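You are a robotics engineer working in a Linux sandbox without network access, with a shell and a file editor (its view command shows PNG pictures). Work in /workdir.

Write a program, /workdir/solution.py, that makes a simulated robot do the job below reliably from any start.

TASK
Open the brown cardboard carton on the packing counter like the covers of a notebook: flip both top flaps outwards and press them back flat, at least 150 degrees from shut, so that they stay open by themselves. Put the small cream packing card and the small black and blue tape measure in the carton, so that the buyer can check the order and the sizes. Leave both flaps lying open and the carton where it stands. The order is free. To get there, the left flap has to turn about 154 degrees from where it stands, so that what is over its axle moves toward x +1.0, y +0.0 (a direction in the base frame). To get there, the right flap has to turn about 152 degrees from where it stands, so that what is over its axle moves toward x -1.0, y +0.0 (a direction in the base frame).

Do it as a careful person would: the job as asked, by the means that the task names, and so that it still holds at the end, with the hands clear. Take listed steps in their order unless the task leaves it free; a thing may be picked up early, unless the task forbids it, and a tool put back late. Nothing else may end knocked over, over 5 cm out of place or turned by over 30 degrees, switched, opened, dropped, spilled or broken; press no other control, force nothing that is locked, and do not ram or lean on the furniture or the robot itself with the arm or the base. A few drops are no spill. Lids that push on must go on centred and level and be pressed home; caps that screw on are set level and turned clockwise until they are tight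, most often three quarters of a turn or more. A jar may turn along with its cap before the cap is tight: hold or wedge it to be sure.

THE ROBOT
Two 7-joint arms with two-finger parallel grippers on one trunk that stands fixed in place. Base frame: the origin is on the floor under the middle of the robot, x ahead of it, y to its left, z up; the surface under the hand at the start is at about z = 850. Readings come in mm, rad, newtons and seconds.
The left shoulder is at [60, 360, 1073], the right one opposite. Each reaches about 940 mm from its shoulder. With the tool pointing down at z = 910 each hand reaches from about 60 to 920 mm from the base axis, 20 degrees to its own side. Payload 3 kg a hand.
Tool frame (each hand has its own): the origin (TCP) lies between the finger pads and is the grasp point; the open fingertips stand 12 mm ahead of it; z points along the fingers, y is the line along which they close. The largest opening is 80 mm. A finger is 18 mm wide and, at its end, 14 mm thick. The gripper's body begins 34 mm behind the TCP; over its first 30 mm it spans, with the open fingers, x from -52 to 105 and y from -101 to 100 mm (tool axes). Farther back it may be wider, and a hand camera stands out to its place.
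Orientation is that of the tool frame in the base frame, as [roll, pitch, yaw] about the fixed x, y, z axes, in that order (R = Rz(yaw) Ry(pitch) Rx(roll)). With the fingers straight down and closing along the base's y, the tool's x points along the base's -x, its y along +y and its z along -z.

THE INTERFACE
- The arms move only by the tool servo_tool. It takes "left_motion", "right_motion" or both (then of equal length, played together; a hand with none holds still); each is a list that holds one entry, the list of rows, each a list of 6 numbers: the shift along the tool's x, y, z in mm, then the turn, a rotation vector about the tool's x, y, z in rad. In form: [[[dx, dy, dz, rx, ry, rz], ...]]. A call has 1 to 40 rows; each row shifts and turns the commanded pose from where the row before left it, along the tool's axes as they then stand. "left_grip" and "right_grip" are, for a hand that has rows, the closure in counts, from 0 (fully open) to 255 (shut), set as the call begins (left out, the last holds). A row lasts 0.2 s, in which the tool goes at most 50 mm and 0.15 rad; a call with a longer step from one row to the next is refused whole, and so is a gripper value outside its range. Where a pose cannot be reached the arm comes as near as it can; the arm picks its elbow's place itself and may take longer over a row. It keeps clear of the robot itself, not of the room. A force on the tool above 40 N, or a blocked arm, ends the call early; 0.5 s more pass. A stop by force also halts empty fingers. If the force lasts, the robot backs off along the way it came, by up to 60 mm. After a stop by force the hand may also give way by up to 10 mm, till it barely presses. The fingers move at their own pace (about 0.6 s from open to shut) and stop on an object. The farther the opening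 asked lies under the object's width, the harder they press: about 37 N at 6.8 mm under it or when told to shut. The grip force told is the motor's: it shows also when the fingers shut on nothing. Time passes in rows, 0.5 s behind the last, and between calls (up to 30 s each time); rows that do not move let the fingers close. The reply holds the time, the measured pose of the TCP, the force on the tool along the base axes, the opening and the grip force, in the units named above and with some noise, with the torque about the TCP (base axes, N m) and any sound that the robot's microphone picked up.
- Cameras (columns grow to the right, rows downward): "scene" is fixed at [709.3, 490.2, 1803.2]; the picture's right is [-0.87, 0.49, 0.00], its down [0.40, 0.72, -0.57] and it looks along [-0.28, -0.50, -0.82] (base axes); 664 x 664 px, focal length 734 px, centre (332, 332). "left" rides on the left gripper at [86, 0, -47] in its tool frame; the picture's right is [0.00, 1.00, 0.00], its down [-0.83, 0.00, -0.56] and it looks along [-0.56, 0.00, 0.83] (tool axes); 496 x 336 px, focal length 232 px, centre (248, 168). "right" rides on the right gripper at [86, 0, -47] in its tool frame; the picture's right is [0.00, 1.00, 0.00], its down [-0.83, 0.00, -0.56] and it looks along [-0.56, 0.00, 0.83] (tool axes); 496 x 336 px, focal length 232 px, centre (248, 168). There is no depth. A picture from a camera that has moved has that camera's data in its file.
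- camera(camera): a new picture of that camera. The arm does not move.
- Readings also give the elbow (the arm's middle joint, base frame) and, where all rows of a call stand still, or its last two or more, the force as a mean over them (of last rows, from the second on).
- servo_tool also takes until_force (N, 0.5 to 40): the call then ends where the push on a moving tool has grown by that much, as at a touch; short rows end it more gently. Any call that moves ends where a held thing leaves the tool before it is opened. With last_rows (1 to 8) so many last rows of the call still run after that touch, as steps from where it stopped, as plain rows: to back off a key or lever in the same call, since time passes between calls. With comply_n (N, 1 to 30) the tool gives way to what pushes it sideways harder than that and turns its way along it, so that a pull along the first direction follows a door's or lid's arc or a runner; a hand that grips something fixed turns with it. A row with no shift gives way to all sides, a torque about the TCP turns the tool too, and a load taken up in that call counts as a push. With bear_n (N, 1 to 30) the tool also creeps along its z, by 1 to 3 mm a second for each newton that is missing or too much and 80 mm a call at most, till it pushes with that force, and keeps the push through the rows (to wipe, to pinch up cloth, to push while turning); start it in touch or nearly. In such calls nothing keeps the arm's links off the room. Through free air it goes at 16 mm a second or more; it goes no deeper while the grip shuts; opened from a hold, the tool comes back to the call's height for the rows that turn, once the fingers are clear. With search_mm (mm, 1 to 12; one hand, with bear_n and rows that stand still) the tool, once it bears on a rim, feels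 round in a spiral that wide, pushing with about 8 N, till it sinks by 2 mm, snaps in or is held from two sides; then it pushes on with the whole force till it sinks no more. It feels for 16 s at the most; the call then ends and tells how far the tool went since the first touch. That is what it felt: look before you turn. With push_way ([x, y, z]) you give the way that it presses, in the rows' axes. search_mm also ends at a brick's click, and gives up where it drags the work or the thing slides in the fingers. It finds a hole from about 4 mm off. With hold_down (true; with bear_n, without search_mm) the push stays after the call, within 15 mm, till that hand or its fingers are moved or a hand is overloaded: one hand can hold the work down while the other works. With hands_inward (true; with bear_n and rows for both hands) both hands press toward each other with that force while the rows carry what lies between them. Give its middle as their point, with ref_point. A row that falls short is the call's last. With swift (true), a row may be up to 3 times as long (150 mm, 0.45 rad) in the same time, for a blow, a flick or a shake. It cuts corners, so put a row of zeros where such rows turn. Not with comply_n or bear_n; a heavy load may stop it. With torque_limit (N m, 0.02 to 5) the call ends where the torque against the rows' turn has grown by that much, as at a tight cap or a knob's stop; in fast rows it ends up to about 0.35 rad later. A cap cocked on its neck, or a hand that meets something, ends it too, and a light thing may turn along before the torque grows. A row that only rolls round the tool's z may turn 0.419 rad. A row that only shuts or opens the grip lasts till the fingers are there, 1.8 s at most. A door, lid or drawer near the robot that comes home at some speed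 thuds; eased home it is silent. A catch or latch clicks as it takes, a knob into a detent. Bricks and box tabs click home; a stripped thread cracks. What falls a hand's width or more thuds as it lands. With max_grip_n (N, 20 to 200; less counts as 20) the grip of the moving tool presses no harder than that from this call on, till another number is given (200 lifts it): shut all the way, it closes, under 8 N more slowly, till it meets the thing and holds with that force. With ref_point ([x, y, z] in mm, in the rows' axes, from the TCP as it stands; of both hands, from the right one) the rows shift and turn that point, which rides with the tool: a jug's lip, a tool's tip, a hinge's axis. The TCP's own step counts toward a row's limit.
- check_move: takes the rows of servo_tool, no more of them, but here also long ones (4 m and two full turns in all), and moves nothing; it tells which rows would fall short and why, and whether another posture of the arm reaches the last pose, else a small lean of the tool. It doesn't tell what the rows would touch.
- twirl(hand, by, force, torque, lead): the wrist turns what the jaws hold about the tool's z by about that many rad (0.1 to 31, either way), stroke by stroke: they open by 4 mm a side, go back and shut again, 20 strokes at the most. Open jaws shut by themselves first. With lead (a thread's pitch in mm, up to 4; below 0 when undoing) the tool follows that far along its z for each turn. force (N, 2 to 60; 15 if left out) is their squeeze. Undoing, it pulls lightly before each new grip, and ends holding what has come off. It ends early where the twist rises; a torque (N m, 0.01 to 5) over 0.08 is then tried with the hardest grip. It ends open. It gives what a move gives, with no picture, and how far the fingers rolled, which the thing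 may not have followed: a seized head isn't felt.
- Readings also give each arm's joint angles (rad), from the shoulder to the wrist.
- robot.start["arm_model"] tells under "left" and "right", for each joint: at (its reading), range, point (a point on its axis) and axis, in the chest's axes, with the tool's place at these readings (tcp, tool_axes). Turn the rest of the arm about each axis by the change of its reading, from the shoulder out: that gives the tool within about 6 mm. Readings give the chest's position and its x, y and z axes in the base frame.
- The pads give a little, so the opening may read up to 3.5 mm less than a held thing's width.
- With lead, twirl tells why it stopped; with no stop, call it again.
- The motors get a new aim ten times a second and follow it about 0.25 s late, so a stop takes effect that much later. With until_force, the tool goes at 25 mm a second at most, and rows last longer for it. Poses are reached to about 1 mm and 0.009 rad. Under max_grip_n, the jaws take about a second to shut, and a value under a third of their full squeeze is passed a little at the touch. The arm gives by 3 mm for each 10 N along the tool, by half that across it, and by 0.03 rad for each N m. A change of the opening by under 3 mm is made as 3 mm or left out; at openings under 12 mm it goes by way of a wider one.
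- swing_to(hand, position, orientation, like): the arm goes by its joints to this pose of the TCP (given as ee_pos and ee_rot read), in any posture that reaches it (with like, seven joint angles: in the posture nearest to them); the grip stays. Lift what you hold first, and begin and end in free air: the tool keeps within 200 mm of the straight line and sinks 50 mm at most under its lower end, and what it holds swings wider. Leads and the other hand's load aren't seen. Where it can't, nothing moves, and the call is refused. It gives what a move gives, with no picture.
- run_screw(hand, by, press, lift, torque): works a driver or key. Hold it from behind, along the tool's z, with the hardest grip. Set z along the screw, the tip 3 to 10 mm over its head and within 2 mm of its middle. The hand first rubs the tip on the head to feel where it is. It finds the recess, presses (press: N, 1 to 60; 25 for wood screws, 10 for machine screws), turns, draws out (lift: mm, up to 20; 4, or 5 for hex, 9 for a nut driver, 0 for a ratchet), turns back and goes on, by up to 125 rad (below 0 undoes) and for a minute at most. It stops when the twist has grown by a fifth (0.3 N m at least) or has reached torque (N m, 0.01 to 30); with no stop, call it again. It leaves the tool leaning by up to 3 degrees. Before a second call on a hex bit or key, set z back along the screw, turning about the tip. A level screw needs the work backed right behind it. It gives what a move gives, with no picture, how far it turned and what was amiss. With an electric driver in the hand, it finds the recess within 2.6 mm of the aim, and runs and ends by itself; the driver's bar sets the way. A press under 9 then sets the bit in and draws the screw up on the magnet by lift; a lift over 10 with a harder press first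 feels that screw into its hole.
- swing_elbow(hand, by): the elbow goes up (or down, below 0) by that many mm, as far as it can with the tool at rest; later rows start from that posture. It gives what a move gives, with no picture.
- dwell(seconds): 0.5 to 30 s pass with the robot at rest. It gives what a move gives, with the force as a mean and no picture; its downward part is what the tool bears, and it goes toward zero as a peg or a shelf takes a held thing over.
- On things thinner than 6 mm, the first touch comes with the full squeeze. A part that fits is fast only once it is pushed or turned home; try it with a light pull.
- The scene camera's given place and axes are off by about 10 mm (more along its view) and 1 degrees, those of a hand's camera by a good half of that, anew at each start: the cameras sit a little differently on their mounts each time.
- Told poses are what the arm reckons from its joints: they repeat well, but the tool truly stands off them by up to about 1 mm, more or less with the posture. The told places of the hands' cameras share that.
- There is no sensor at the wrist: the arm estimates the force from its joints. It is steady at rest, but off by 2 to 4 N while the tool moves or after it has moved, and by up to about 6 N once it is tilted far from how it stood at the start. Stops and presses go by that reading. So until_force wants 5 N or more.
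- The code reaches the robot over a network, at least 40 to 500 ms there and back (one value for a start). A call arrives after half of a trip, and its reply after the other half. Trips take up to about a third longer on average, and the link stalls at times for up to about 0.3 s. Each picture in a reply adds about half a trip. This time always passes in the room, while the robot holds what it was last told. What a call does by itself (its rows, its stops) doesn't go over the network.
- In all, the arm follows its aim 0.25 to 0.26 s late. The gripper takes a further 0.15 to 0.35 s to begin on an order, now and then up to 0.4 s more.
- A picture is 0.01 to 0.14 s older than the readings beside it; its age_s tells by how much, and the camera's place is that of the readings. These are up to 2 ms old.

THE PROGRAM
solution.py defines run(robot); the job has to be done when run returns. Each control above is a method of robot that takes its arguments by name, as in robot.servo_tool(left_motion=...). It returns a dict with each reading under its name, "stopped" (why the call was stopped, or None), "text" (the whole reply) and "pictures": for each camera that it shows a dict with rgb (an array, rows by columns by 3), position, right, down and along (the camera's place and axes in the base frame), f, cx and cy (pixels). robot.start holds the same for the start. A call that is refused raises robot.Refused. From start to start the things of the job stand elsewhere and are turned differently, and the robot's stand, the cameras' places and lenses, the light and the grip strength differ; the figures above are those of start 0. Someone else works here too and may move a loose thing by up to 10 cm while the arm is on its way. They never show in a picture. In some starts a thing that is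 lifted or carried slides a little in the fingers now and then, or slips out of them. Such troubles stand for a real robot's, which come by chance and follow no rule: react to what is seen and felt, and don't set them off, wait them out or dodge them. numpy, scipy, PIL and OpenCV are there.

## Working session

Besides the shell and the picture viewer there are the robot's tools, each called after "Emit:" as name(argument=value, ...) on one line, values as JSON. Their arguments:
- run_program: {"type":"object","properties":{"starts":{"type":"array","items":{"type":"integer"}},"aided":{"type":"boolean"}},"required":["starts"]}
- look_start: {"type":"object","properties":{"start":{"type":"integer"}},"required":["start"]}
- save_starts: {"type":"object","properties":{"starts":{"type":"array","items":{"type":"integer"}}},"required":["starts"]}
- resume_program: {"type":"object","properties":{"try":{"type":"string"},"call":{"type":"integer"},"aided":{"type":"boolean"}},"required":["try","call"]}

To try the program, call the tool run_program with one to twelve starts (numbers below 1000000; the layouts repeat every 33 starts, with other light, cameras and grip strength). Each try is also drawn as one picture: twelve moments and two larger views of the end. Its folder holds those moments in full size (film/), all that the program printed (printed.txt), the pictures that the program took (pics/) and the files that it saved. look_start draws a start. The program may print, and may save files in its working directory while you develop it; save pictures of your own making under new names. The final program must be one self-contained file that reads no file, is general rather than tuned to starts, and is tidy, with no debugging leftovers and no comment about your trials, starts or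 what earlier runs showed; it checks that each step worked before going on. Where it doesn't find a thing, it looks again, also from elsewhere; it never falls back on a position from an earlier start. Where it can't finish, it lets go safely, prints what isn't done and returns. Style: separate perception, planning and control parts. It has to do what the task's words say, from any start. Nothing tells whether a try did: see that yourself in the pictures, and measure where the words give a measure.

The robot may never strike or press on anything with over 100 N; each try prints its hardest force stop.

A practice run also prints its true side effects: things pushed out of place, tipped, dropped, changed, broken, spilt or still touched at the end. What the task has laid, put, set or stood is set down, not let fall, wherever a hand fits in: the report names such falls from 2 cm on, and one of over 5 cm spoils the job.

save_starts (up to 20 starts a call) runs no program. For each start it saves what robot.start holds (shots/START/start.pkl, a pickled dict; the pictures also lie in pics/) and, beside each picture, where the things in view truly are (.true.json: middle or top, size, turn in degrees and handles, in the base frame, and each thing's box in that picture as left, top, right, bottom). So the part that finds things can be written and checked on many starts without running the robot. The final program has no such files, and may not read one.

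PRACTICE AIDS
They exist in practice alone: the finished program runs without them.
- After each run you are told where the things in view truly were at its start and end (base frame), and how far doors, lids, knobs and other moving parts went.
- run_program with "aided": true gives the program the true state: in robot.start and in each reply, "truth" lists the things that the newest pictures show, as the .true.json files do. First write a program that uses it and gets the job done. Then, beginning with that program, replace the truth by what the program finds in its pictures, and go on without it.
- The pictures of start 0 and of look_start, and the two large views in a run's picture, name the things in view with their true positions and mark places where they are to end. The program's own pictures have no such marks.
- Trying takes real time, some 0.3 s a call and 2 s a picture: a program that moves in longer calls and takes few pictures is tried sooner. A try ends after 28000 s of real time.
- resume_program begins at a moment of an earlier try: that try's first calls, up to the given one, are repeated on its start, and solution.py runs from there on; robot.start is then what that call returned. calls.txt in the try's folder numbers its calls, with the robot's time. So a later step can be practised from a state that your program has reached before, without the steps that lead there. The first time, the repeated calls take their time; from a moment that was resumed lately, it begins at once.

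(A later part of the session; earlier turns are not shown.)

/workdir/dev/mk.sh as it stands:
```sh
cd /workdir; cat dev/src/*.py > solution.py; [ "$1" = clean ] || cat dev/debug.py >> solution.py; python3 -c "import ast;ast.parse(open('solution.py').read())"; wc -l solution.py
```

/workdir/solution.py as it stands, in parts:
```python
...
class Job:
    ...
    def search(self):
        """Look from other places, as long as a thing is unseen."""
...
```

```bash
cd /workdir; cat dev/src/11_things.py
```

```text
def warmth(view):
    """High on cardboard and on the card; linear in the colours, so that blur does not shift its edges."""
    return view.colour[..., 1] - view.colour[..., 2]


def cardboard(view):
    red, green, blue = np.moveaxis(view.colour, 2, 0)
    return ramp((red - blue) / (red + 0.12), 0.12, 0.5) * ramp((green - blue) / (red + 0.12), 0.02, 0.1)


def unlettered(image):
    return cv2.morphologyEx(image, cv2.MORPH_CLOSE, np.ones((5, 5)))


def cream(view):
    red, green, blue = np.moveaxis(view.colour, 2, 0)
    yellowish = ramp((green - blue) / (green + 0.05), 0.015, 0.06) * ramp(blue / (red + 0.01), 0.55, 0.7)
    return unlettered(yellowish * ramp(green, 0.35, 0.55))


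def card_tone(view, card):
    """High on a card that lies about here; low on the white counter, and on the darker floor of its own hue."""
    green = view.colour[..., 1]
    paper = np.clip(np.percentile(sample(green, view.project(patch(card.hull())[None])), 75), 0.6, 1.2)
    return 1.6 * unlettered((np.maximum(warmth(view), 0) + 0.03) * ramp(green / paper, 0.5, 0.85))


def lettering(view, card):
    """High all over the written part of a card that lies about here; it shows even where glare takes the colour."""
    size = int(20 * view.pixels_per_mm(card.middle)) | 1
    paper = cv2.morphologyEx(view.colour, cv2.MORPH_CLOSE, np.ones((size // 3 + 1,) * 2))
    bright = cv2.erode(paper[..., 1], np.ones((3, 3)))
    ink = ramp(paper[..., 2] - view.colour[..., 2], 0.03, 0.1) * ramp(bright, 0.8, 0.95)
    return cv2.morphologyEx(ink, cv2.MORPH_CLOSE, cv2.getStructuringElement(cv2.MORPH_ELLIPSE, (size, size)))


def shaded_cream(view):
    """High on the card even in the carton's shade, where the cardboard is dark brown."""
    red, green, blue = np.moveaxis(view.colour, 2, 0)
    pale = ramp(blue / (red + 0.02), 0.45, 0.6) * ramp(green / (red + 0.02), 0.7, 0.8)
    return pale * ramp(blue / (red + 0.02), 0.97, 0.9) * ramp(green, 0.08, 0.14)


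def yellow(view):
    red, green, blue = np.moveaxis(view.colour, 2, 0)
    return ramp(green / (red + 0.02), 0.72, 0.78) * ramp(blue / (red + 0.02), 0.65, 0.45)


def black_or_blue(view):
    red, _, blue = np.moveaxis(view.colour, 2, 0)
    return ramp(red, 0.7, 0.2) * ramp((red - blue) / (red + 0.12), 0.35, 0.15)


def grey_or_blue(view):
    """High on the tape measure in the carton's shade, where all else is brown, red or yellow."""
    red, _, blue = np.moveaxis(view.colour, 2, 0)
    return ramp(red, 0.6, 0.4) * ramp(blue / (red + 0.01), 0.65, 0.8)


def blueness(view):
    red, _, blue = np.moveaxis(view.colour, 2, 0)
    return ramp((blue - red) / (blue + 0.1), 0.15, 0.35)


def silhouette(view, hull):
    """Points along the outline of a convex body, as weights on its corners, and the outline's normals there."""
    pixels = view.project(hull)
    ring = cv2.convexHull(pixels.astype(np.float32), returnPoints=False)[:, 0]
    corners, weights, normals = np.eye(len(hull)), [], []
    for i, j in zip(ring, np.roll(ring, -1)):
        fewest = np.sqrt(np.linalg.norm(hull[j] - hull[i]))
        count = int(np.clip(np.linalg.norm(pixels[j] - pixels[i]) / 8, fewest, 3 * fewest))
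        part = (np.arange(count)[:, None] + 0.5) / count
        weights.append((1 - part) * corners[i] + part * corners[j])
        normals.append(np.tile(unit(pixels[j] - pixels[i] + 1e-9)[::-1] * [1, -1], (count, 1)))
    return np.concatenate(weights), np.concatenate(normals)


def across_outline(view, image, points, normals, steps):
    """The image at these steps (in pixels) out from each point of an outline, and which points are in view."""
    lines = view.project(points)[:, None] + normals[:, None] * steps[:, None]
    return sample(image, lines), sample(view.clear, lines).min(1) > 0.99


def stands_out(views, images, hull, margin, shifts=np.zeros((1, 3))):
    """For each shift of a body: by how much the images are higher just inside of its outline than just outside."""
    total, count = 0.0, 10
    for view, image in zip(views, images):
        weights, normals = silhouette(view, hull)
        steps = np.array([-1, 1]) * max(margin * view.pixels_per_mm(hull.mean(0)), 2.0)
        points = (weights @ hull + shifts[:, None]).reshape(-1, 3)
        values, seen = across_outline(view, image, points, np.tile(normals, (len(shifts), 1)), steps)
        total = total + ((values[:, 0] - values[:, 1]) * seen).reshape(len(shifts), -1).sum(1)
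        count = count + seen.reshape(len(shifts), -1).sum(1)
    return total / count


def edge_offsets(view, image, points, normals, reach):
    """How far out from each point the image falls off, whether it does, and whether the point is in view."""
    reach = np.ceil(max(reach * view.pixels_per_mm(points.mean(0)), 2.0))
    steps = np.arange(-reach - 2, reach + 2.1, 0.5)
    profile, seen = across_outline(view, image, points, normals, steps)
    fall = profile[:, :-8] - profile[:, 8:]
    best = np.argmax(fall * (1 - 0.2 * np.abs(steps[4:-4]) / reach), axis=1)
    window = profile[np.arange(len(points))[:, None], best[:, None] + np.arange(9)]
    drops = np.maximum(window[:, :-1] - window[:, 1:], 0) + 1e-6
    offsets = steps[best] + drops @ (np.arange(8) + 0.5) * 0.5 / drops.sum(1)
    return offsets, seen & (window[:, 0] - window[:, -1] > np.maximum(0.35 * window[:, 0], 0.03)), seen


def fit_outline(views, images, guess, spreads, hulls_of, reaches, fewest=30):
    """Change the fields of `guess` that `spreads` names, till its outline lies on the images' edges.

    Gives the result and the share of its outline's points in view (`fewest` at least) that lie on an edge.
    """
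    first, spread = np.array([getattr(guess, name) for name in spreads]), np.array(list(spreads.values()))

    def model(scaled):
        return replace(guess, **dict(zip(spreads, first + scaled * spread)))

    def misses(scaled, targets):
        hulls = hulls_of(model(scaled))
        return np.concatenate([scaled] + [np.sum((view.project(weights @ hulls[part]) - pixels) * normals, axis=1)
                                          for view, part, weights, pixels, normals in targets])

    scaled = np.zeros(len(spreads))
    for reach in reaches:
        targets, in_view = [], 0
        for (view, image), (part, hull) in itertools.product(zip(views, images), enumerate(hulls_of(model(scaled)))):
            weights, normals = silhouette(view, hull)
            offsets, found, seen = edge_offsets(view, image, weights @ hull, normals, reach)
            pixels = view.project(weights @ hull) + offsets[:, None] * normals
            targets.append((view, part, weights[found], pixels[found], normals[found]))
            in_view += seen.sum()
        scaled = least_squares(misses, scaled, args=(targets,), loss="cauchy", f_scale=reach / 5).x
    tolerance = max(1.5, 3.0 * max(view.pixels_per_mm(hulls_of(guess)[0].mean(0)) for view in views))
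    return model(scaled), np.sum(np.abs(misses(scaled, targets)[len(spreads):]) < tolerance) / max(in_view, fewest)


def level_grid(low, high, pitch, z):
    x, y = np.meshgrid(np.arange(low[0], high[0], pitch), np.arange(low[1], high[1], pitch), indexing="ij")
    return np.stack([x, y, np.full(x.shape, z)], axis=-1)


def blobs(views, images, low, high, z, least_width):
    """The patches that the images agree on at a height, each as x, y, short side, long side, yaw of the short side."""
    pitch = 3.0
    grid = level_grid(low, high, pitch, z)
    total, count = 0.0, 0.0
    for view, image in zip(views, images):
        pixels = view.project(grid)
        seen = sample(view.clear, pixels) > 0.99
        total, count = total + sample(image, pixels) * seen, count + seen
    mask = ndimage.binary_closing(total > 0.55 * np.maximum(count, 1), iterations=3)
    labels, number = ndimage.label(ndimage.binary_opening(mask, iterations=int(least_width / pitch / 2)))
    result = []
    for label in range(1, number + 1):
        (x, y), (a, b), angle = cv2.minAreaRect(grid[labels == label][:, :2].astype(np.float32))
        result.append((x, y, min(a, b), max(a, b), folded(deg(angle) + (np.pi / 2 if a > b else 0))))
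    return result


def best_fit(fits, least_support):
    thing, support = max(fits, key=lambda fit: fit[1], default=(None, 0.0))
    return thing if support > least_support else None


def colour_share(views, colour, points, if_hidden):
    """How much of what the views show of these points has a colour."""
    coloured, seen = 3.0 * if_hidden, 3.0
    for view in views:
        pixels = view.project(points[None])
        clear = sample(view.clear, pixels)
        coloured, seen = coloured + np.sum(clear * (sample(colour(view), pixels) > 0.3)), seen + clear.sum()
    return coloured / seen


def fit_carton(views, guess):
    """One view cannot tell the flaps' angles well, so it leaves them as they are."""
    images, spreads = [warmth(view) for view in views], {"x": 30, "y": 30, "yaw": 0.2}
    if len(views) > 1:
        spreads.update(plus_angle=0.3, minus_angle=0.3)
        for side in (-1, 1):
            angles = np.append(guess.angle(side), deg(np.arange(0, 171, 5)))
            flaps = [guess.with_angle(side, angle).flap(side) for angle in angles]
            scores = np.concatenate([stands_out(views, images, flap, 8.0) for flap in flaps])
            if scores.max() > max(1.3 * scores[0], 0.08):
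                guess = guess.with_angle(side, angles[scores.argmax()])
    carton, support = fit_outline(views, images, guess, spreads, lambda carton: carton.hulls()[1:], (16, 8, 4, 4))
    brown = min(colour_share(views, cardboard, patch(carton.flap(side), 30.0), 1) for side in (-1, 1))
    return carton, support * min(brown / 0.6, 1.0)


def brown_patches(views):
    patches = blobs(views, [cardboard(view) for view in views], (100, -700), (1150, 800), HINGE + 8, 40)
    return sorted((patch for patch in patches if patch[3] > 250), key=lambda patch: -patch[2] * patch[3])


def find_carton(views, scene=None, last=None):
    """The carton with its flaps' angles: near where it was last seen, or else wherever it stands."""
    carton = best_fit([fit_carton(views, last)], 0.55) if last else None
    if carton or len(views) < 2:
        return carton
    guesses = []
    for x, y, _, _, yaw in brown_patches(views):
        yaws = (last.yaw, last.yaw + folded(yaw - last.yaw)) if last else (yaw,)
        shifts = np.arange(-1.5, 1.6, 0.25) * FLAP_WIDTH if last else (0,)
        guesses += [Carton(*(np.array([x, y]) + shift * heading(yaw)[:2]), yaw, 0.2, 0.2)
                    for yaw, shift in itertools.product(yaws, shifts)]
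    return best_fit([fit_carton(views, guess) for guess in guesses], 0.55)


def places(views, scene):
    """Where a loose thing may lie, as views, corners and height: in or on the carton, and on the counter."""
    middle = scene.carton.middle[:2]
    around = [view.without(scene.carton.hulls()) for view in views]
    return [(views, middle - 300, middle + 300, SHIRTS), (around, (scene.edge, -900), (scene.wall, 900), TOP)]


def fit_card(views, images, guess, hull_of=Card.hull):
    spreads = {"x": 30, "y": 30, "yaw": 0.3}
    card, support = fit_outline(views, images, guess, spreads, lambda card: [hull_of(card)], (18, 9, 4, 4))
    return replace(card, yaw=folded(card.yaw)), support


def fit_lying_card(views, guess, carton):
    if guess.level == SHIRTS:
        return fit_card(views, [cream(view) for view in views], guess, lambda card: carton.draped(card.hull()))
    fits = [fit_card(views, [card_tone(view, guess) for view in views], guess)]
    if fits[0][1] < 0.6:
        fits.append(fit_card(views, [lettering(view, guess) for view in views], guess, partial(Card.hull, margin=6)))
    return max(fits, key=lambda fit: fit[1])


def card_guesses(views, low, high, level):
    patches = blobs(views, [cream(view) for view in views], low, high, level, 25)
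    return [Card(x, y, yaw, level) for x, y, short, long, yaw in patches if 70 < long < 170 and short < 110]


def search_card(views, scene):
    for some, low, high, level in places(views, scene):
        for guess in card_guesses(some, low, high, level):
            if scene.carton.bears(guess) if level == SHIRTS else not scene.carton.holds(guess):
                card, support = fit_lying_card(some, guess, scene.carton)
                if max(colour_share([view], cream, patch(card.hull()), 0) for view in some) > 0.45:
                    yield card, support


def search_ends(views, carton, ends, colour, length, faces):
    """Places between the shirts and an end wall, each with how much more of a colour it shows than the rest there.

    A face is `length` long, and reaches from its low edge to its high one, which are given along the carton and up.
    """
    across = np.arange(-108, 109, 4.0)
    for view in views:
        image = colour(view)
        for end, face in itertools.product(ends, faces):
            points = np.array([[carton.point(part, end * along, FLOOR + up) for part in across]
                               for along, up in np.linspace(*face, 5)])
            pixels = view.project(points)
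            entry = end * carton.local(view.on_level(pixels, SHIRTS + 4))[..., 1]
            seen = sample(view.clear, pixels) * (entry > SHIRTS_HALF_LENGTH + 2) * (entry < HALF_LENGTH - 7)
            shown = sample(image, pixels) * seen
            for middle in across[np.abs(across) < HALF_WIDTH - length / 2]:
                within = np.abs(across - middle) < length / 2
                score = shown[:, within].sum() / max(seen[:, within].sum(), 2.2 * within.sum())
                score -= (shown[:, ~within].sum() + 1) / (seen[:, ~within].sum() + 2)
                yield carton.point(middle, end * END_PLACE, 0)[:2], score


def standing_cards(views, scene):
    """In an end of the carton, the card leans on the wall, stands upright, or leans on the shirts."""
    faces = [((160, 28), (174, 58)), ((155, 35), (159, 70)), ((150, 35), (141, 65))]
    for place, score in search_ends(views, scene.carton, scene.free_ends("tape"), shaded_cream, CARD_LENGTH, faces):
        yield Card(*place, scene.carton.yaw + np.pi / 2, FLOOR), score


def card_near(views, scene, place):
    return best_fit([fit_lying_card(views, place, scene.carton)], 0.6)


def find_card(views, scene, last=None):
    """The card: near where it is expected, or else wherever it is, even if glare hides it in most of the views."""
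    standing = best_fit(standing_cards(views, scene), 0.5)
    return (last and (standing if last.level == FLOOR else card_near(views, scene, last))
            or best_fit(search_card(views, scene), 0.5)
            or best_fit([fit for view in views for fit in search_card([view], scene)], 0.65)
            or standing)


def find_held_card(view, pose):
    """The corners, in the tool frame, of the card in the fingers of a hand at this pose; or None."""
    between_pads = Pose(pose.position, np.roll(pose.axes, 1, axis=1))
    views = [view.without(pose.placed(hand_corners(SHUT))).within(between_pads)]
    guesses = [replace(guess, yaw=guess.yaw + twist) for guess in card_guesses(views, (-100, -170), (170, 170), 0.0)
               for twist in deg([0, -25, 25, 90])]
    fits = [fit_card(views, [cream(view)], guess) for guess in guesses]
    card = best_fit([fit for fit in fits if fit[0].gaps(np.zeros((1, 3))) < 15], 0.6)
    return card and np.roll(card.hull(), -1, axis=1)


def fit_tape(views, images, guess):
    spreads = {"x": 30, "y": 30, "yaw": 0.5}
    return fit_outline(views, images, guess, spreads, lambda tape: [tape.hull()], (8, 5, 4, 4), fewest=20)


def shows_blue(views, tape):
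    points = tape.middle + (tape.hull() - tape.middle) * np.linspace(0.1, 1, 10)[:, None, None]
    return max(sample(blueness(view), view.project(points)).mean() for view in views) > 0.02


def best_outline(views, images, seed):
    """The place near a seed, and the yaw, at which the tape measure's outline stands out the most."""
    shifts = level_grid((-30, -30), (31, 31), 5.0, 0.0).reshape(-1, 3)
    tapes = [replace(seed, yaw=yaw) for yaw in deg(np.arange(0, 180 if seed.upright else 360, 15))]
    scores = np.array([stands_out(views, images, tape.hull(), 5.0, shifts) for tape in tapes])
    tape, shift = np.unravel_index(scores.argmax(), scores.shape)
    return replace(tapes[tape], x=seed.x + shifts[shift, 0], y=seed.y + shifts[shift, 1])


def standing_tapes(views, scene):
    """In an end of the carton, the round top of the tape measure shows."""
    ends, top = scene.free_ends("card"), ((152, 60), (172, 60))
    for place, score in search_ends(views, scene.carton, ends, grey_or_blue, TAPE_LENGTH - 10, [top]):
        yield Tape(*place, scene.carton.yaw, FLOOR, True), score


def search_tape(views, scene, last):
    """The tape measure on the counter or on the shirts: near where it is expected, or else wherever it is."""
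    images, found = [black_or_blue(view) for view in views], []
    solid = [ramp(image, 0.1, 0.7) for image in images]

    def showing(tape, masked):
        hidden = [scene.carton.may_hide(tape.middle, view.position) for view in views]
        return [part if hide else view for view, part, hide in zip(views, masked, hidden)]

    for masked, low, high, level in places(views, scene):
        seeds = []
        for upright in (True, False):
            patches = blobs(masked, solid, low, high, Tape(0, 0, 0, level, upright).middle[2], 15)
            seeds += [Tape(x, y, yaw, level, upright) for x, y, _, long, yaw in patches if 35 < long < 130]
        seeds = [seed for seed in seeds if shows_blue(masked, seed)]
        if last and last.level == level:
            if tape := best_fit([fit_tape(showing(last, masked), images, last)], 0.8):
                return tape
            seeds += [replace(last, upright=upright) for upright in (True, False)]
        for seed in seeds:
            some = showing(seed, masked)
            tape, support = fit_tape(some, images, best_outline(some, images, seed))
            found.append((tape, support * stands_out(some, images, tape.hull(), 4.0)[0]))
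    tape, known = best_fit(found, 0.22), scene.known("tape")
    # From afar, standing and lying may look alike; but it cannot have fallen over without moving.
    unmoved = tape and known and len(views) > 1 and np.hypot(tape.x - known.x, tape.y - known.y) < 25
    return known if unmoved else tape


def find_tape(views, scene, last=None):
    standing = best_fit(standing_tapes(views, scene), 0.65)
    return last and last.level == FLOOR and standing or search_tape(views, scene, last) or standing


def find_bottle(views, scene, last=None):
    """The bottle, if it stands upright: by its yellow cap."""
    images = [yellow(view) for view in views]
    patches = blobs(views, images, (scene.edge, -900), (scene.wall, 900), Bottle(0, 0).middle[2], 12)
    fits = [fit_outline(views, [warmth(view) for view in views], Bottle(x, y), {"x": 20, "y": 20},
                        lambda bottle: [bottle.hull()], (12, 6, 3)) for x, y, _, long, _ in patches if long < 110]
    return best_fit([fit for fit in fits if stands_out(views, images, fit[0].hull(), 5.0) > 0.35], 0.5)


FINDERS = {"carton": find_carton, "tape": find_tape, "card": find_card, "bottle": find_bottle}
```

```bash
cd /workdir; sh dev/mk.sh clean; cp solution.py dev/old/solution_089.py; md5sum solution.py; awk 'length>120{print FILENAME": "FNR": "length}' solution.py; python3 -m pyflakes solution.py 2>&1 | head; python3 - <<'E'
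import ast,re,collections
src=open('solution.py').read(); t=ast.parse(src)
defs=set()
for n in ast.walk(t):
    if isinstance(n,(ast.FunctionDef,ast.ClassDef)): defs.add(n.name)
for n in t.body:
    if isinstance(n,ast.Assign):
        for x in ast.walk(n):
            if isinstance(x,ast.Name) and isinstance(x.ctx,ast.Store): defs.add(x.id)
    if isinstance(n,(ast.Import,ast.ImportFrom)):
        for a in n.names: defs.add(a.asname or a.name)
w=collections.Counter(re.findall(r'\w+',src))
print('unused:',[d for d in defs if w[d]<2])
print([l for l in src.splitlines() if re.search(r'open\(|truth|pickle|imwrite|\.save|trial|start \d|debug|TODO',l)])
E
```

```text
2071 solution.py
7e4312bddc4b9f871200fffedda77654  solution.py
python3.13: No module named pyflakes
unused: ['run']
[]
```

Emit:
run_program(starts=[333,354,376,360,363,365,368,369,370,371])

```text
start 333: the program ran to its end; ended at 298 s after 136 calls; force stops 0; side effects: none; picture: runs/089_start333/film.png
truly, at the start (base frame, mm): left flap middle [667.0, 61.0, 952.0], turned to 10.8 degrees (shut 0.0, open 170.0); right flap middle [543.0, 56.0, 954.0], turned to 12.9 degrees (shut 0.0, open 170.0); packing card middle [460.0, -370.0, 850.0], turned -90.0 degrees; unsealed red-marked Brivenn t-shirt carton middle [605.0, 58.0, 895.0], turned -178.0 degrees; tape measure middle [424.0, 362.0, 883.0], turned 119.0 degrees; rubber stamp middle [630.0, -280.0, 889.0], turned -90.0 degrees; lid middle [850.0, 150.0, 1060.0], turned -90.0 degrees; bagged t-shirt middle [603.0, 56.0, 917.0]; ink pad middle [810.0, -270.0, 858.0], turned -90.0 degrees; bagged t-shirt middle [604.0, 59.0, 892.0]; water bottle middle [850.0, 150.0, 956.0], turned -90.0 degrees; bagged t-shirt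 middle [605.0, 61.0, 867.0]; cash box key middle [706.0, -509.0, 886.0], turned to 0.0 degrees (shut 0.0, open 90.0); tumbler middle [850.0, 270.0, 896.0], turned -90.0 degrees
truly, at the end (base frame, mm): left flap middle [777.0, 68.0, 951.0], turned to 169.5 degrees (shut 0.0, open 170.0); right flap middle [427.0, 50.0, 955.0], turned to 166.1 degrees (shut 0.0, open 170.0); packing card middle [616.0, -95.0, 892.0], turned 2.0 degrees; unsealed red-marked Brivenn t-shirt carton middle [601.0, 59.0, 895.0], turned -177.0 degrees; tape measure middle [591.0, 222.0, 887.0], turned 3.0 degrees; rubber stamp middle [630.0, -280.0, 889.0], turned -90.0 degrees
truly, parts that move: left flap turns from 0 (shut) to 170 (open) degrees: 10.8 at the start, 10.8 to 169.5 on the way, 169.5 at the end; right flap turns from 0 (shut) to 170 (open) degrees: 12.9 at the start, -0 to 166.1 on the way, 166.1 at the end; cash box key turns from 0 (shut) to 90 (open) degrees: 0 at the start, 0 to 0 on the way, 0 at the end; cash box lid turns from 0 (shut) to 105 (open) degrees: -0 at the start, -0 to -0 on the way, -0 at the end; top packing counter drawer slides from 0 (shut) to 488 (open) mm: 0 at the start, 0 to 0 on the way, 0 at the end
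Done.

start 354: the program ran to its end; ended at 318 s after 136 calls; force stops 0; side effects: none; picture: runs/089_start354/film.png
truly, at the start (base frame, mm): left flap middle [696.0, 40.0, 952.0], turned to 10.8 degrees (shut 0.0, open 170.0); right flap middle [573.0, 56.0, 954.0], turned to 12.9 degrees (shut 0.0, open 170.0); packing card middle [460.0, -320.0, 850.0], turned -90.0 degrees; unsealed red-marked Brivenn t-shirt carton middle [635.0, 48.0, 895.0], turned 173.0 degrees; tape measure middle [429.0, 394.0, 883.0], turned 21.0 degrees; rubber stamp middle [630.0, -230.0, 889.0], turned -90.0 degrees; lid middle [850.0, 200.0, 1060.0], turned -90.0 degrees; cash box key middle [706.0, -459.0, 886.0], turned to 0.0 degrees (shut 0.0, open 90.0); bagged t-shirt middle [633.0, 46.0, 917.0]; ink pad middle [810.0, -220.0, 858.0], turned -90.0 degrees; cash box lid middle [791.0, -460.0, 913.0], turned to -0.0 degrees (shut 0.0, open 105.0); bagged t-shirt middle [634.0, 49.0, 892.0]
truly, at the end (base frame, mm): left flap middle [806.0, 27.0, 951.0], turned to 170.0 degrees (shut 0.0, open 170.0); right flap middle [459.0, 71.0, 955.0], turned to 165.4 degrees (shut 0.0, open 170.0); packing card middle [636.0, -118.0, 888.0], turned -7.0 degrees; unsealed red-marked Brivenn t-shirt carton middle [632.0, 49.0, 895.0], turned 173.0 degrees; tape measure middle [653.0, 210.0, 887.0], turned -8.0 degrees; lid middle [858.0, 245.0, 1060.0], turned -90.0 degrees; rubber stamp middle [630.0, -230.0, 889.0], turned -90.0 degrees
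truly, parts that move: left flap turns from 0 (shut) to 170 (open) degrees: 10.8 at the start, 10.8 to 170 on the way, 170 at the end; right flap turns from 0 (shut) to 170 (open) degrees: 12.9 at the start, -0 to 165.4 on the way, 165.4 at the end; cash box key turns from 0 (shut) to 90 (open) degrees: 0 at the start, 0 to 0 on the way, 0 at the end; cash box lid turns from 0 (shut) to 105 (open) degrees: -0 at the start, -0 to -0 on the way, -0 at the end; top packing counter drawer slides from 0 (shut) to 488 (open) mm: 0 at the start, 0 to 0 on the way, 0 at the end
Done.

start 376: the program ran to its end; ended at 309 s after 151 calls; force stops 0; side effects: none; picture: runs/089_start376/film.png
truly, at the start (base frame, mm): left flap middle [639.0, 33.0, 952.0], turned to 10.8 degrees (shut 0.0, open 170.0); right flap middle [518.0, 4.0, 954.0], turned to 12.9 degrees (shut 0.0, open 170.0); packing card middle [410.0, -370.0, 850.0], turned -90.0 degrees; unsealed red-marked Brivenn t-shirt carton middle [579.0, 18.0, 895.0], turned -167.0 degrees; tape measure middle [409.0, 377.0, 883.0], turned -135.0 degrees; bagged t-shirt middle [578.0, 16.0, 917.0]; lid middle [800.0, 150.0, 1060.0], turned -90.0 degrees; rubber stamp middle [580.0, -280.0, 889.0], turned -90.0 degrees; bagged t-shirt middle [578.0, 19.0, 892.0]; ink pad middle [760.0, -270.0, 858.0], turned -90.0 degrees; bagged t-shirt middle [579.0, 21.0, 867.0]; water bottle middle [800.0, 150.0, 956.0], turned -90.0 degrees; tape dispenser middle [810.0, -70.0, 886.0], turned -90.0 degrees; cash box lid middle [741.0, -510.0, 913.0], turned to -0.0 degrees (shut 0.0, open 105.0); cash box key middle [656.0, -509.0, 886.0], turned to 0.0 degrees (shut 0.0, open 90.0)
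truly, at the end (base frame, mm): left flap middle [748.0, 59.0, 956.0], turned to 165.1 degrees (shut 0.0, open 170.0); right flap middle [408.0, -22.0, 953.0], turned to 167.4 degrees (shut 0.0, open 170.0); packing card middle [592.0, -148.0, 888.0], turned 13.0 degrees; unsealed red-marked Brivenn t-shirt carton middle [578.0, 18.0, 895.0], turned -167.0 degrees; tape measure middle [540.0, 176.0, 887.0], turned -167.0 degrees; rubber stamp middle [580.0, -280.0, 889.0], turned -90.0 degrees; lid middle [829.0, 155.0, 1060.0], turned -91.0 degrees
truly, parts that move: left flap turns from 0 (shut) to 170 (open) degrees: 10.8 at the start, 3.7 to 165.1 on the way, 165.1 at the end; right flap turns from 0 (shut) to 170 (open) degrees: 12.9 at the start, 12.9 to 167.4 on the way, 167.4 at the end; cash box lid turns from 0 (shut) to 105 (open) degrees: -0 at the start, -0 to -0 on the way, -0 at the end; cash box key turns from 0 (shut) to 90 (open) degrees: 0 at the start, 0 to 0 on the way, 0 at the end; top packing counter drawer slides from 0 (shut) to 488 (open) mm: 0 at the start, 0 to 0 on the way, 0 at the end
put the card in: the card is not where it was
Done.

start 360: the program ran to its end; ended at 293 s after 137 calls; force stops 0; side effects: none; picture: runs/089_start360/film.png
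truly, at the start (base frame, mm): left flap middle [691.0, -130.0, 952.0], turned to 10.8 degrees (shut 0.0, open 170.0); right flap middle [568.0, -114.0, 954.0], turned to 12.9 degrees (shut 0.0, open 170.0); packing card middle [510.0, -470.0, 850.0], turned -90.0 degrees; unsealed red-marked Brivenn t-shirt carton middle [630.0, -122.0, 895.0], turned 172.0 degrees; tape measure middle [635.0, 201.0, 883.0], turned -99.0 degrees; rubber stamp middle [680.0, -380.0, 889.0], turned -90.0 degrees; bagged t-shirt middle [628.0, -124.0, 917.0]; bagged t-shirt middle [629.0, -121.0, 892.0]; calculator middle [520.0, -670.0, 860.0], turned -98.0 degrees; cash box key middle [756.0, -609.0, 886.0], turned to 0.0 degrees (shut 0.0, open 90.0); bagged t-shirt middle [631.0, -119.0, 867.0]; lid middle [900.0, 50.0, 1060.0], turned -90.0 degrees
truly, at the end (base frame, mm): left flap middle [801.0, -147.0, 951.0], turned to 169.8 degrees (shut 0.0, open 170.0); right flap middle [455.0, -97.0, 955.0], turned to 166.1 degrees (shut 0.0, open 170.0); packing card middle [611.0, -286.0, 888.0], turned -8.0 degrees; unsealed red-marked Brivenn t-shirt carton middle [628.0, -122.0, 895.0], turned 172.0 degrees; tape measure middle [651.0, 38.0, 887.0], turned 172.0 degrees; rubber stamp middle [680.0, -380.0, 889.0], turned -90.0 degrees
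truly, parts that move: left flap turns from 0 (shut) to 170 (open) degrees: 10.8 at the start, 10.8 to 169.8 on the way, 169.8 at the end; right flap turns from 0 (shut) to 170 (open) degrees: 12.9 at the start, -0 to 166.1 on the way, 166.1 at the end; cash box key turns from 0 (shut) to 90 (open) degrees: 0 at the start, 0 to 0 on the way, 0 at the end; top packing counter drawer slides from 0 (shut) to 488 (open) mm: 0 at the start, 0 to 0 on the way, 0 at the end; cash box lid turns from 0 (shut) to 105 (open) degrees: -0 at the start, -0 to -0 on the way, -0 at the end
Done.

start 363: the program ran to its end; ended at 288 s after 125 calls; force stops 0; side effects: none; picture: runs/089_start363/film.png
truly, at the start (base frame, mm): left flap middle [582.0, 100.0, 952.0], turned to 10.8 degrees (shut 0.0, open 170.0); right flap middle [458.0, 100.0, 954.0], turned to 12.9 degrees (shut 0.0, open 170.0); packing card middle [410.0, -320.0, 850.0], turned -90.0 degrees; unsealed red-marked Brivenn t-shirt carton middle [520.0, 100.0, 895.0], turned -180.0 degrees; tape measure middle [413.0, 385.0, 883.0], turned -16.0 degrees; bagged t-shirt middle [518.0, 98.0, 917.0]; rubber stamp middle [580.0, -230.0, 889.0], turned -90.0 degrees; bagged t-shirt middle [519.0, 101.0, 892.0]; lid middle [800.0, 200.0, 1060.0], turned -90.0 degrees; ink pad middle [760.0, -220.0, 858.0], turned -90.0 degrees; tape dispenser middle [810.0, -20.0, 886.0], turned -90.0 degrees; water bottle middle [800.0, 200.0, 956.0], turned -90.0 degrees
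truly, at the end (base frame, mm): left flap middle [696.0, 99.0, 954.0], turned to 166.6 degrees (shut 0.0, open 170.0); right flap middle [346.0, 100.0, 952.0], turned to 168.4 degrees (shut 0.0, open 170.0); packing card middle [516.0, -66.0, 888.0], turned 0.0 degrees; unsealed red-marked Brivenn t-shirt carton middle [521.0, 100.0, 895.0], turned 180.0 degrees; tape measure middle [521.0, 262.0, 887.0], turned 0.0 degrees; rubber stamp middle [580.0, -230.0, 889.0], turned -90.0 degrees
truly, parts that move: left flap turns from 0 (shut) to 170 (open) degrees: 10.8 at the start, 2.9 to 166.6 on the way, 166.6 at the end; right flap turns from 0 (shut) to 170 (open) degrees: 12.9 at the start, 12.9 to 168.4 on the way, 168.4 at the end; cash box key turns from 0 (shut) to 90 (open) degrees: 0 at the start, 0 to 0 on the way, 0 at the end; cash box lid turns from 0 (shut) to 105 (open) degrees: -0 at the start, -0 to -0 on the way, -0 at the end; iron heat dial turns from 0 (shut) to 270 (open) degrees: 0 at the start, 0 to 0 on the way, 0 at the end; top packing counter drawer slides from 0 (shut) to 488 (open) mm: 0 at the start, 0 to 0 on the way, 0 at the end
open the far flap: the carton is not where it was
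Done.

start 365: the program ran to its end; ended at 272 s after 148 calls; force stops 0; side effects: none; picture: runs/089_start365/film.png
truly, at the start (base frame, mm): left flap middle [582.0, 50.0, 952.0], turned to 10.8 degrees (shut 0.0, open 170.0); right flap middle [458.0, 50.0, 954.0], turned to 12.9 degrees (shut 0.0, open 170.0); packing card middle [410.0, -370.0, 850.0], turned -90.0 degrees; unsealed red-marked Brivenn t-shirt carton middle [520.0, 50.0, 895.0], turned -180.0 degrees; tape measure middle [469.0, 274.0, 883.0], turned 171.0 degrees; lid middle [800.0, 150.0, 1060.0], turned -90.0 degrees; rubber stamp middle [580.0, -280.0, 889.0], turned -90.0 degrees; bagged t-shirt middle [518.0, 48.0, 917.0]; iron plug middle [885.0, 490.0, 1050.0], turned -90.0 degrees; water bottle middle [800.0, 150.0, 956.0], turned -90.0 degrees; tumbler middle [800.0, 270.0, 896.0], turned -90.0 degrees; ink pad middle [760.0, -270.0, 858.0], turned -90.0 degrees; bagged t-shirt middle [519.0, 51.0, 892.0]; pen pot middle [810.0, 410.0, 899.0], turned -90.0 degrees; bagged t-shirt middle [520.0, 53.0, 867.0]; tape dispenser middle [810.0, -70.0, 886.0], turned -90.0 degrees
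truly, at the end (base frame, mm): left flap middle [695.0, 50.0, 954.0], turned to 167.0 degrees (shut 0.0, open 170.0); right flap middle [345.0, 50.0, 952.0], turned to 168.4 degrees (shut 0.0, open 170.0); packing card middle [555.0, -115.0, 888.0], turned 0.0 degrees; unsealed red-marked Brivenn t-shirt carton middle [520.0, 50.0, 895.0], turned -180.0 degrees; tape measure middle [521.0, 216.0, 887.0], turned 0.0 degrees; rubber stamp middle [580.0, -280.0, 889.0], turned -90.0 degrees
truly, parts that move: left flap turns from 0 (shut) to 170 (open) degrees: 10.8 at the start, 2.1 to 167 on the way, 167 at the end; right flap turns from 0 (shut) to 170 (open) degrees: 12.9 at the start, 12.9 to 168.4 on the way, 168.4 at the end; cash box key turns from 0 (shut) to 90 (open) degrees: 0 at the start, 0 to 0 on the way, 0 at the end; cash box lid turns from 0 (shut) to 105 (open) degrees: -0 at the start, -0 to -0 on the way, -0 at the end; top packing counter drawer slides from 0 (shut) to 488 (open) mm: 0 at the start, 0 to 0 on the way, 0 at the end
put the tape measure in: the tape is not where it was
Done.

start 368: the program ran to its end; ended at 232 s after 131 calls; force stops 0; side effects: none; picture: runs/089_start368/film.png
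truly, at the start (base frame, mm): left flap middle [632.0, 68.0, 952.0], turned to 10.8 degrees (shut 0.0, open 170.0); right flap middle [532.0, -6.0, 954.0], turned to 12.9 degrees (shut 0.0, open 170.0); packing card middle [460.0, -370.0, 850.0], turned -90.0 degrees; unsealed red-marked Brivenn t-shirt carton middle [582.0, 31.0, 895.0], turned -144.0 degrees; tape measure middle [637.0, 382.0, 883.0], turned 116.0 degrees; lid middle [850.0, 150.0, 1060.0], turned -90.0 degrees; bagged t-shirt middle [582.0, 28.0, 917.0]; bagged t-shirt middle [581.0, 31.0, 892.0]; rubber stamp middle [630.0, -280.0, 889.0], turned -90.0 degrees; water bottle middle [850.0, 150.0, 956.0], turned -90.0 degrees
truly, at the end (base frame, mm): left flap middle [723.0, 134.0, 954.0], turned to 166.8 degrees (shut 0.0, open 170.0); right flap middle [441.0, -72.0, 952.0], turned to 168.8 degrees (shut 0.0, open 170.0); packing card middle [662.0, -116.0, 888.0], turned 36.0 degrees; unsealed red-marked Brivenn t-shirt carton middle [582.0, 31.0, 895.0], turned -144.0 degrees; tape measure middle [485.0, 161.0, 887.0], turned 36.0 degrees; rubber stamp middle [630.0, -280.0, 889.0], turned -90.0 degrees
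truly, parts that move: left flap turns from 0 (shut) to 170 (open) degrees: 10.8 at the start, 2.9 to 166.8 on the way, 166.8 at the end; right flap turns from 0 (shut) to 170 (open) degrees: 12.9 at the start, 12.9 to 168.8 on the way, 168.8 at the end; cash box key turns from 0 (shut) to 90 (open) degrees: 0 at the start, 0 to 0 on the way, 0 at the end; cash box lid turns from 0 (shut) to 105 (open) degrees: -0 at the start, -0 to -0 on the way, -0 at the end; top packing counter drawer slides from 0 (shut) to 488 (open) mm: 0 at the start, 0 to 0 on the way, 0 at the end
Done.

start 369: the program ran to its end; ended at 293 s after 159 calls; force stops 0; side effects: none; picture: runs/089_start369/film.png
truly, at the start (base frame, mm): left flap middle [645.0, 139.0, 952.0], turned to 10.8 degrees (shut 0.0, open 170.0); right flap middle [615.0, 19.0, 954.0], turned to 12.9 degrees (shut 0.0, open 170.0); packing card middle [510.0, -370.0, 850.0], turned -90.0 degrees; unsealed red-marked Brivenn t-shirt carton middle [630.0, 79.0, 895.0], turned -104.0 degrees; tape measure middle [634.0, 372.0, 883.0], turned 65.0 degrees; rubber stamp middle [680.0, -280.0, 889.0], turned -90.0 degrees; bagged t-shirt middle [632.0, 77.0, 917.0]; bagged t-shirt middle [629.0, 78.0, 892.0]; ink pad middle [860.0, -270.0, 858.0], turned -90.0 degrees; bagged t-shirt middle [627.0, 80.0, 867.0]; lid middle [900.0, 150.0, 1060.0], turned -90.0 degrees
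truly, at the end (base frame, mm): left flap middle [675.0, 249.0, 954.0], turned to 166.4 degrees (shut 0.0, open 170.0); right flap middle [586.0, -90.0, 952.0], turned to 168.7 degrees (shut 0.0, open 170.0); packing card middle [479.0, 97.0, 890.0], turned 75.0 degrees; unsealed red-marked Brivenn t-shirt carton middle [630.0, 80.0, 895.0], turned -105.0 degrees; tape measure middle [788.0, 37.0, 887.0], turned 76.0 degrees; rubber stamp middle [680.0, -280.0, 889.0], turned -90.0 degrees
truly, parts that move: left flap turns from 0 (shut) to 170 (open) degrees: 10.8 at the start, 2.6 to 166.4 on the way, 166.4 at the end; right flap turns from 0 (shut) to 170 (open) degrees: 12.9 at the start, 12.9 to 168.7 on the way, 168.7 at the end; cash box key turns from 0 (shut) to 90 (open) degrees: 0 at the start, 0 to 0 on the way, 0 at the end; top packing counter drawer slides from 0 (shut) to 488 (open) mm: 0 at the start, 0 to 0 on the way, 0 at the end; cash box lid turns from 0 (shut) to 105 (open) degrees: -0 at the start, -0 to -0 on the way, -0 at the end
Done.

start 370: the program ran to its end; ended at 284 s after 141 calls; force stops 0; side effects: none; picture: runs/089_start370/film.png
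truly, at the start (base frame, mm): left flap middle [648.0, 66.0, 952.0], turned to 10.8 degrees (shut 0.0, open 170.0); right flap middle [531.0, 108.0, 954.0], turned to 12.9 degrees (shut 0.0, open 170.0); packing card middle [460.0, -370.0, 850.0], turned -90.0 degrees; unsealed red-marked Brivenn t-shirt carton middle [590.0, 87.0, 895.0], turned 161.0 degrees; tape measure middle [541.0, 390.0, 883.0], turned -151.0 degrees; rubber stamp middle [630.0, -280.0, 889.0], turned -90.0 degrees; bagged t-shirt middle [588.0, 86.0, 917.0]; bagged t-shirt middle [589.0, 88.0, 892.0]; ink pad middle [810.0, -270.0, 858.0], turned -90.0 degrees; bagged t-shirt middle [591.0, 90.0, 867.0]
truly, at the end (base frame, mm): left flap middle [755.0, 29.0, 952.0], turned to 169.1 degrees (shut 0.0, open 170.0); right flap middle [425.0, 146.0, 955.0], turned to 165.4 degrees (shut 0.0, open 170.0); packing card middle [503.0, -57.0, 888.0], turned -20.0 degrees; unsealed red-marked Brivenn t-shirt carton middle [589.0, 88.0, 895.0], turned 161.0 degrees; tape measure middle [643.0, 242.0, 887.0], turned -20.0 degrees; rubber stamp middle [630.0, -280.0, 889.0], turned -90.0 degrees
truly, parts that move: left flap turns from 0 (shut) to 170 (open) degrees: 10.8 at the start, 10.8 to 169.1 on the way, 169.1 at the end; right flap turns from 0 (shut) to 170 (open) degrees: 12.9 at the start, 0.1 to 165.4 on the way, 165.4 at the end; cash box key turns from 0 (shut) to 90 (open) degrees: 0 at the start, 0 to 0 on the way, 0 at the end; cash box lid turns from 0 (shut) to 105 (open) degrees: -0 at the start, -0 to -0 on the way, -0 at the end; iron heat dial turns from 0 (shut) to 270 (open) degrees: 0 at the start, 0 to 0 on the way, 0 at the end; top packing counter drawer slides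 from 0 (shut) to 488 (open) mm: 0 at the start, 0 to 0 on the way, 0 at the end
Done.

start 371: the program ran to its end; ended at 270 s after 158 calls; force stops 0; side effects: none; picture: runs/089_start371/film.png
truly, at the start (base frame, mm): left flap middle [492.0, 29.0, 952.0], turned to 10.8 degrees (shut 0.0, open 170.0); right flap middle [406.0, 119.0, 954.0], turned to 12.9 degrees (shut 0.0, open 170.0); packing card middle [360.0, -370.0, 850.0], turned -90.0 degrees; unsealed red-marked Brivenn t-shirt carton middle [449.0, 74.0, 895.0], turned 134.0 degrees; tape measure middle [640.0, 384.0, 883.0], turned -116.0 degrees; lid middle [750.0, 150.0, 1060.0], turned -90.0 degrees; bagged t-shirt middle [446.0, 74.0, 917.0]; rubber stamp middle [530.0, -280.0, 889.0], turned -90.0 degrees; bagged t-shirt middle [449.0, 75.0, 892.0]; tape dispenser middle [760.0, -70.0, 886.0], turned -90.0 degrees; ink pad middle [710.0, -270.0, 858.0], turned -90.0 degrees; iron plug middle [835.0, 490.0, 1050.0], turned -90.0 degrees; water bottle middle [750.0, 150.0, 956.0], turned -90.0 degrees
truly, at the end (base frame, mm): left flap middle [571.0, -53.0, 955.0], turned to 165.6 degrees (shut 0.0, open 170.0); right flap middle [329.0, 199.0, 952.0], turned to 168.3 degrees (shut 0.0, open 170.0); packing card middle [329.0, -39.0, 888.0], turned -46.0 degrees; unsealed red-marked Brivenn t-shirt carton middle [451.0, 73.0, 895.0], turned 134.0 degrees; tape measure middle [565.0, 184.0, 887.0], turned 134.0 degrees
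truly, parts that move: left flap turns from 0 (shut) to 170 (open) degrees: 10.8 at the start, 2.2 to 165.6 on the way, 165.6 at the end; right flap turns from 0 (shut) to 170 (open) degrees: 12.9 at the start, 12.9 to 168.3 on the way, 168.3 at the end; cash box key turns from 0 (shut) to 90 (open) degrees: 0 at the start, 0 to 0 on the way, 0 at the end; cash box lid turns from 0 (shut) to 105 (open) degrees: -0 at the start, -0 to -0 on the way, -0 at the end; iron heat dial turns from 0 (shut) to 270 (open) degrees: 0 at the start, 0 to 0 on the way, 0 at the end; top packing counter drawer slides from 0 (shut) to 488 (open) mm: 0 at the start, 0 to 0 on the way, 0 at the end
put the card in: the card is not where it was
Done.
```

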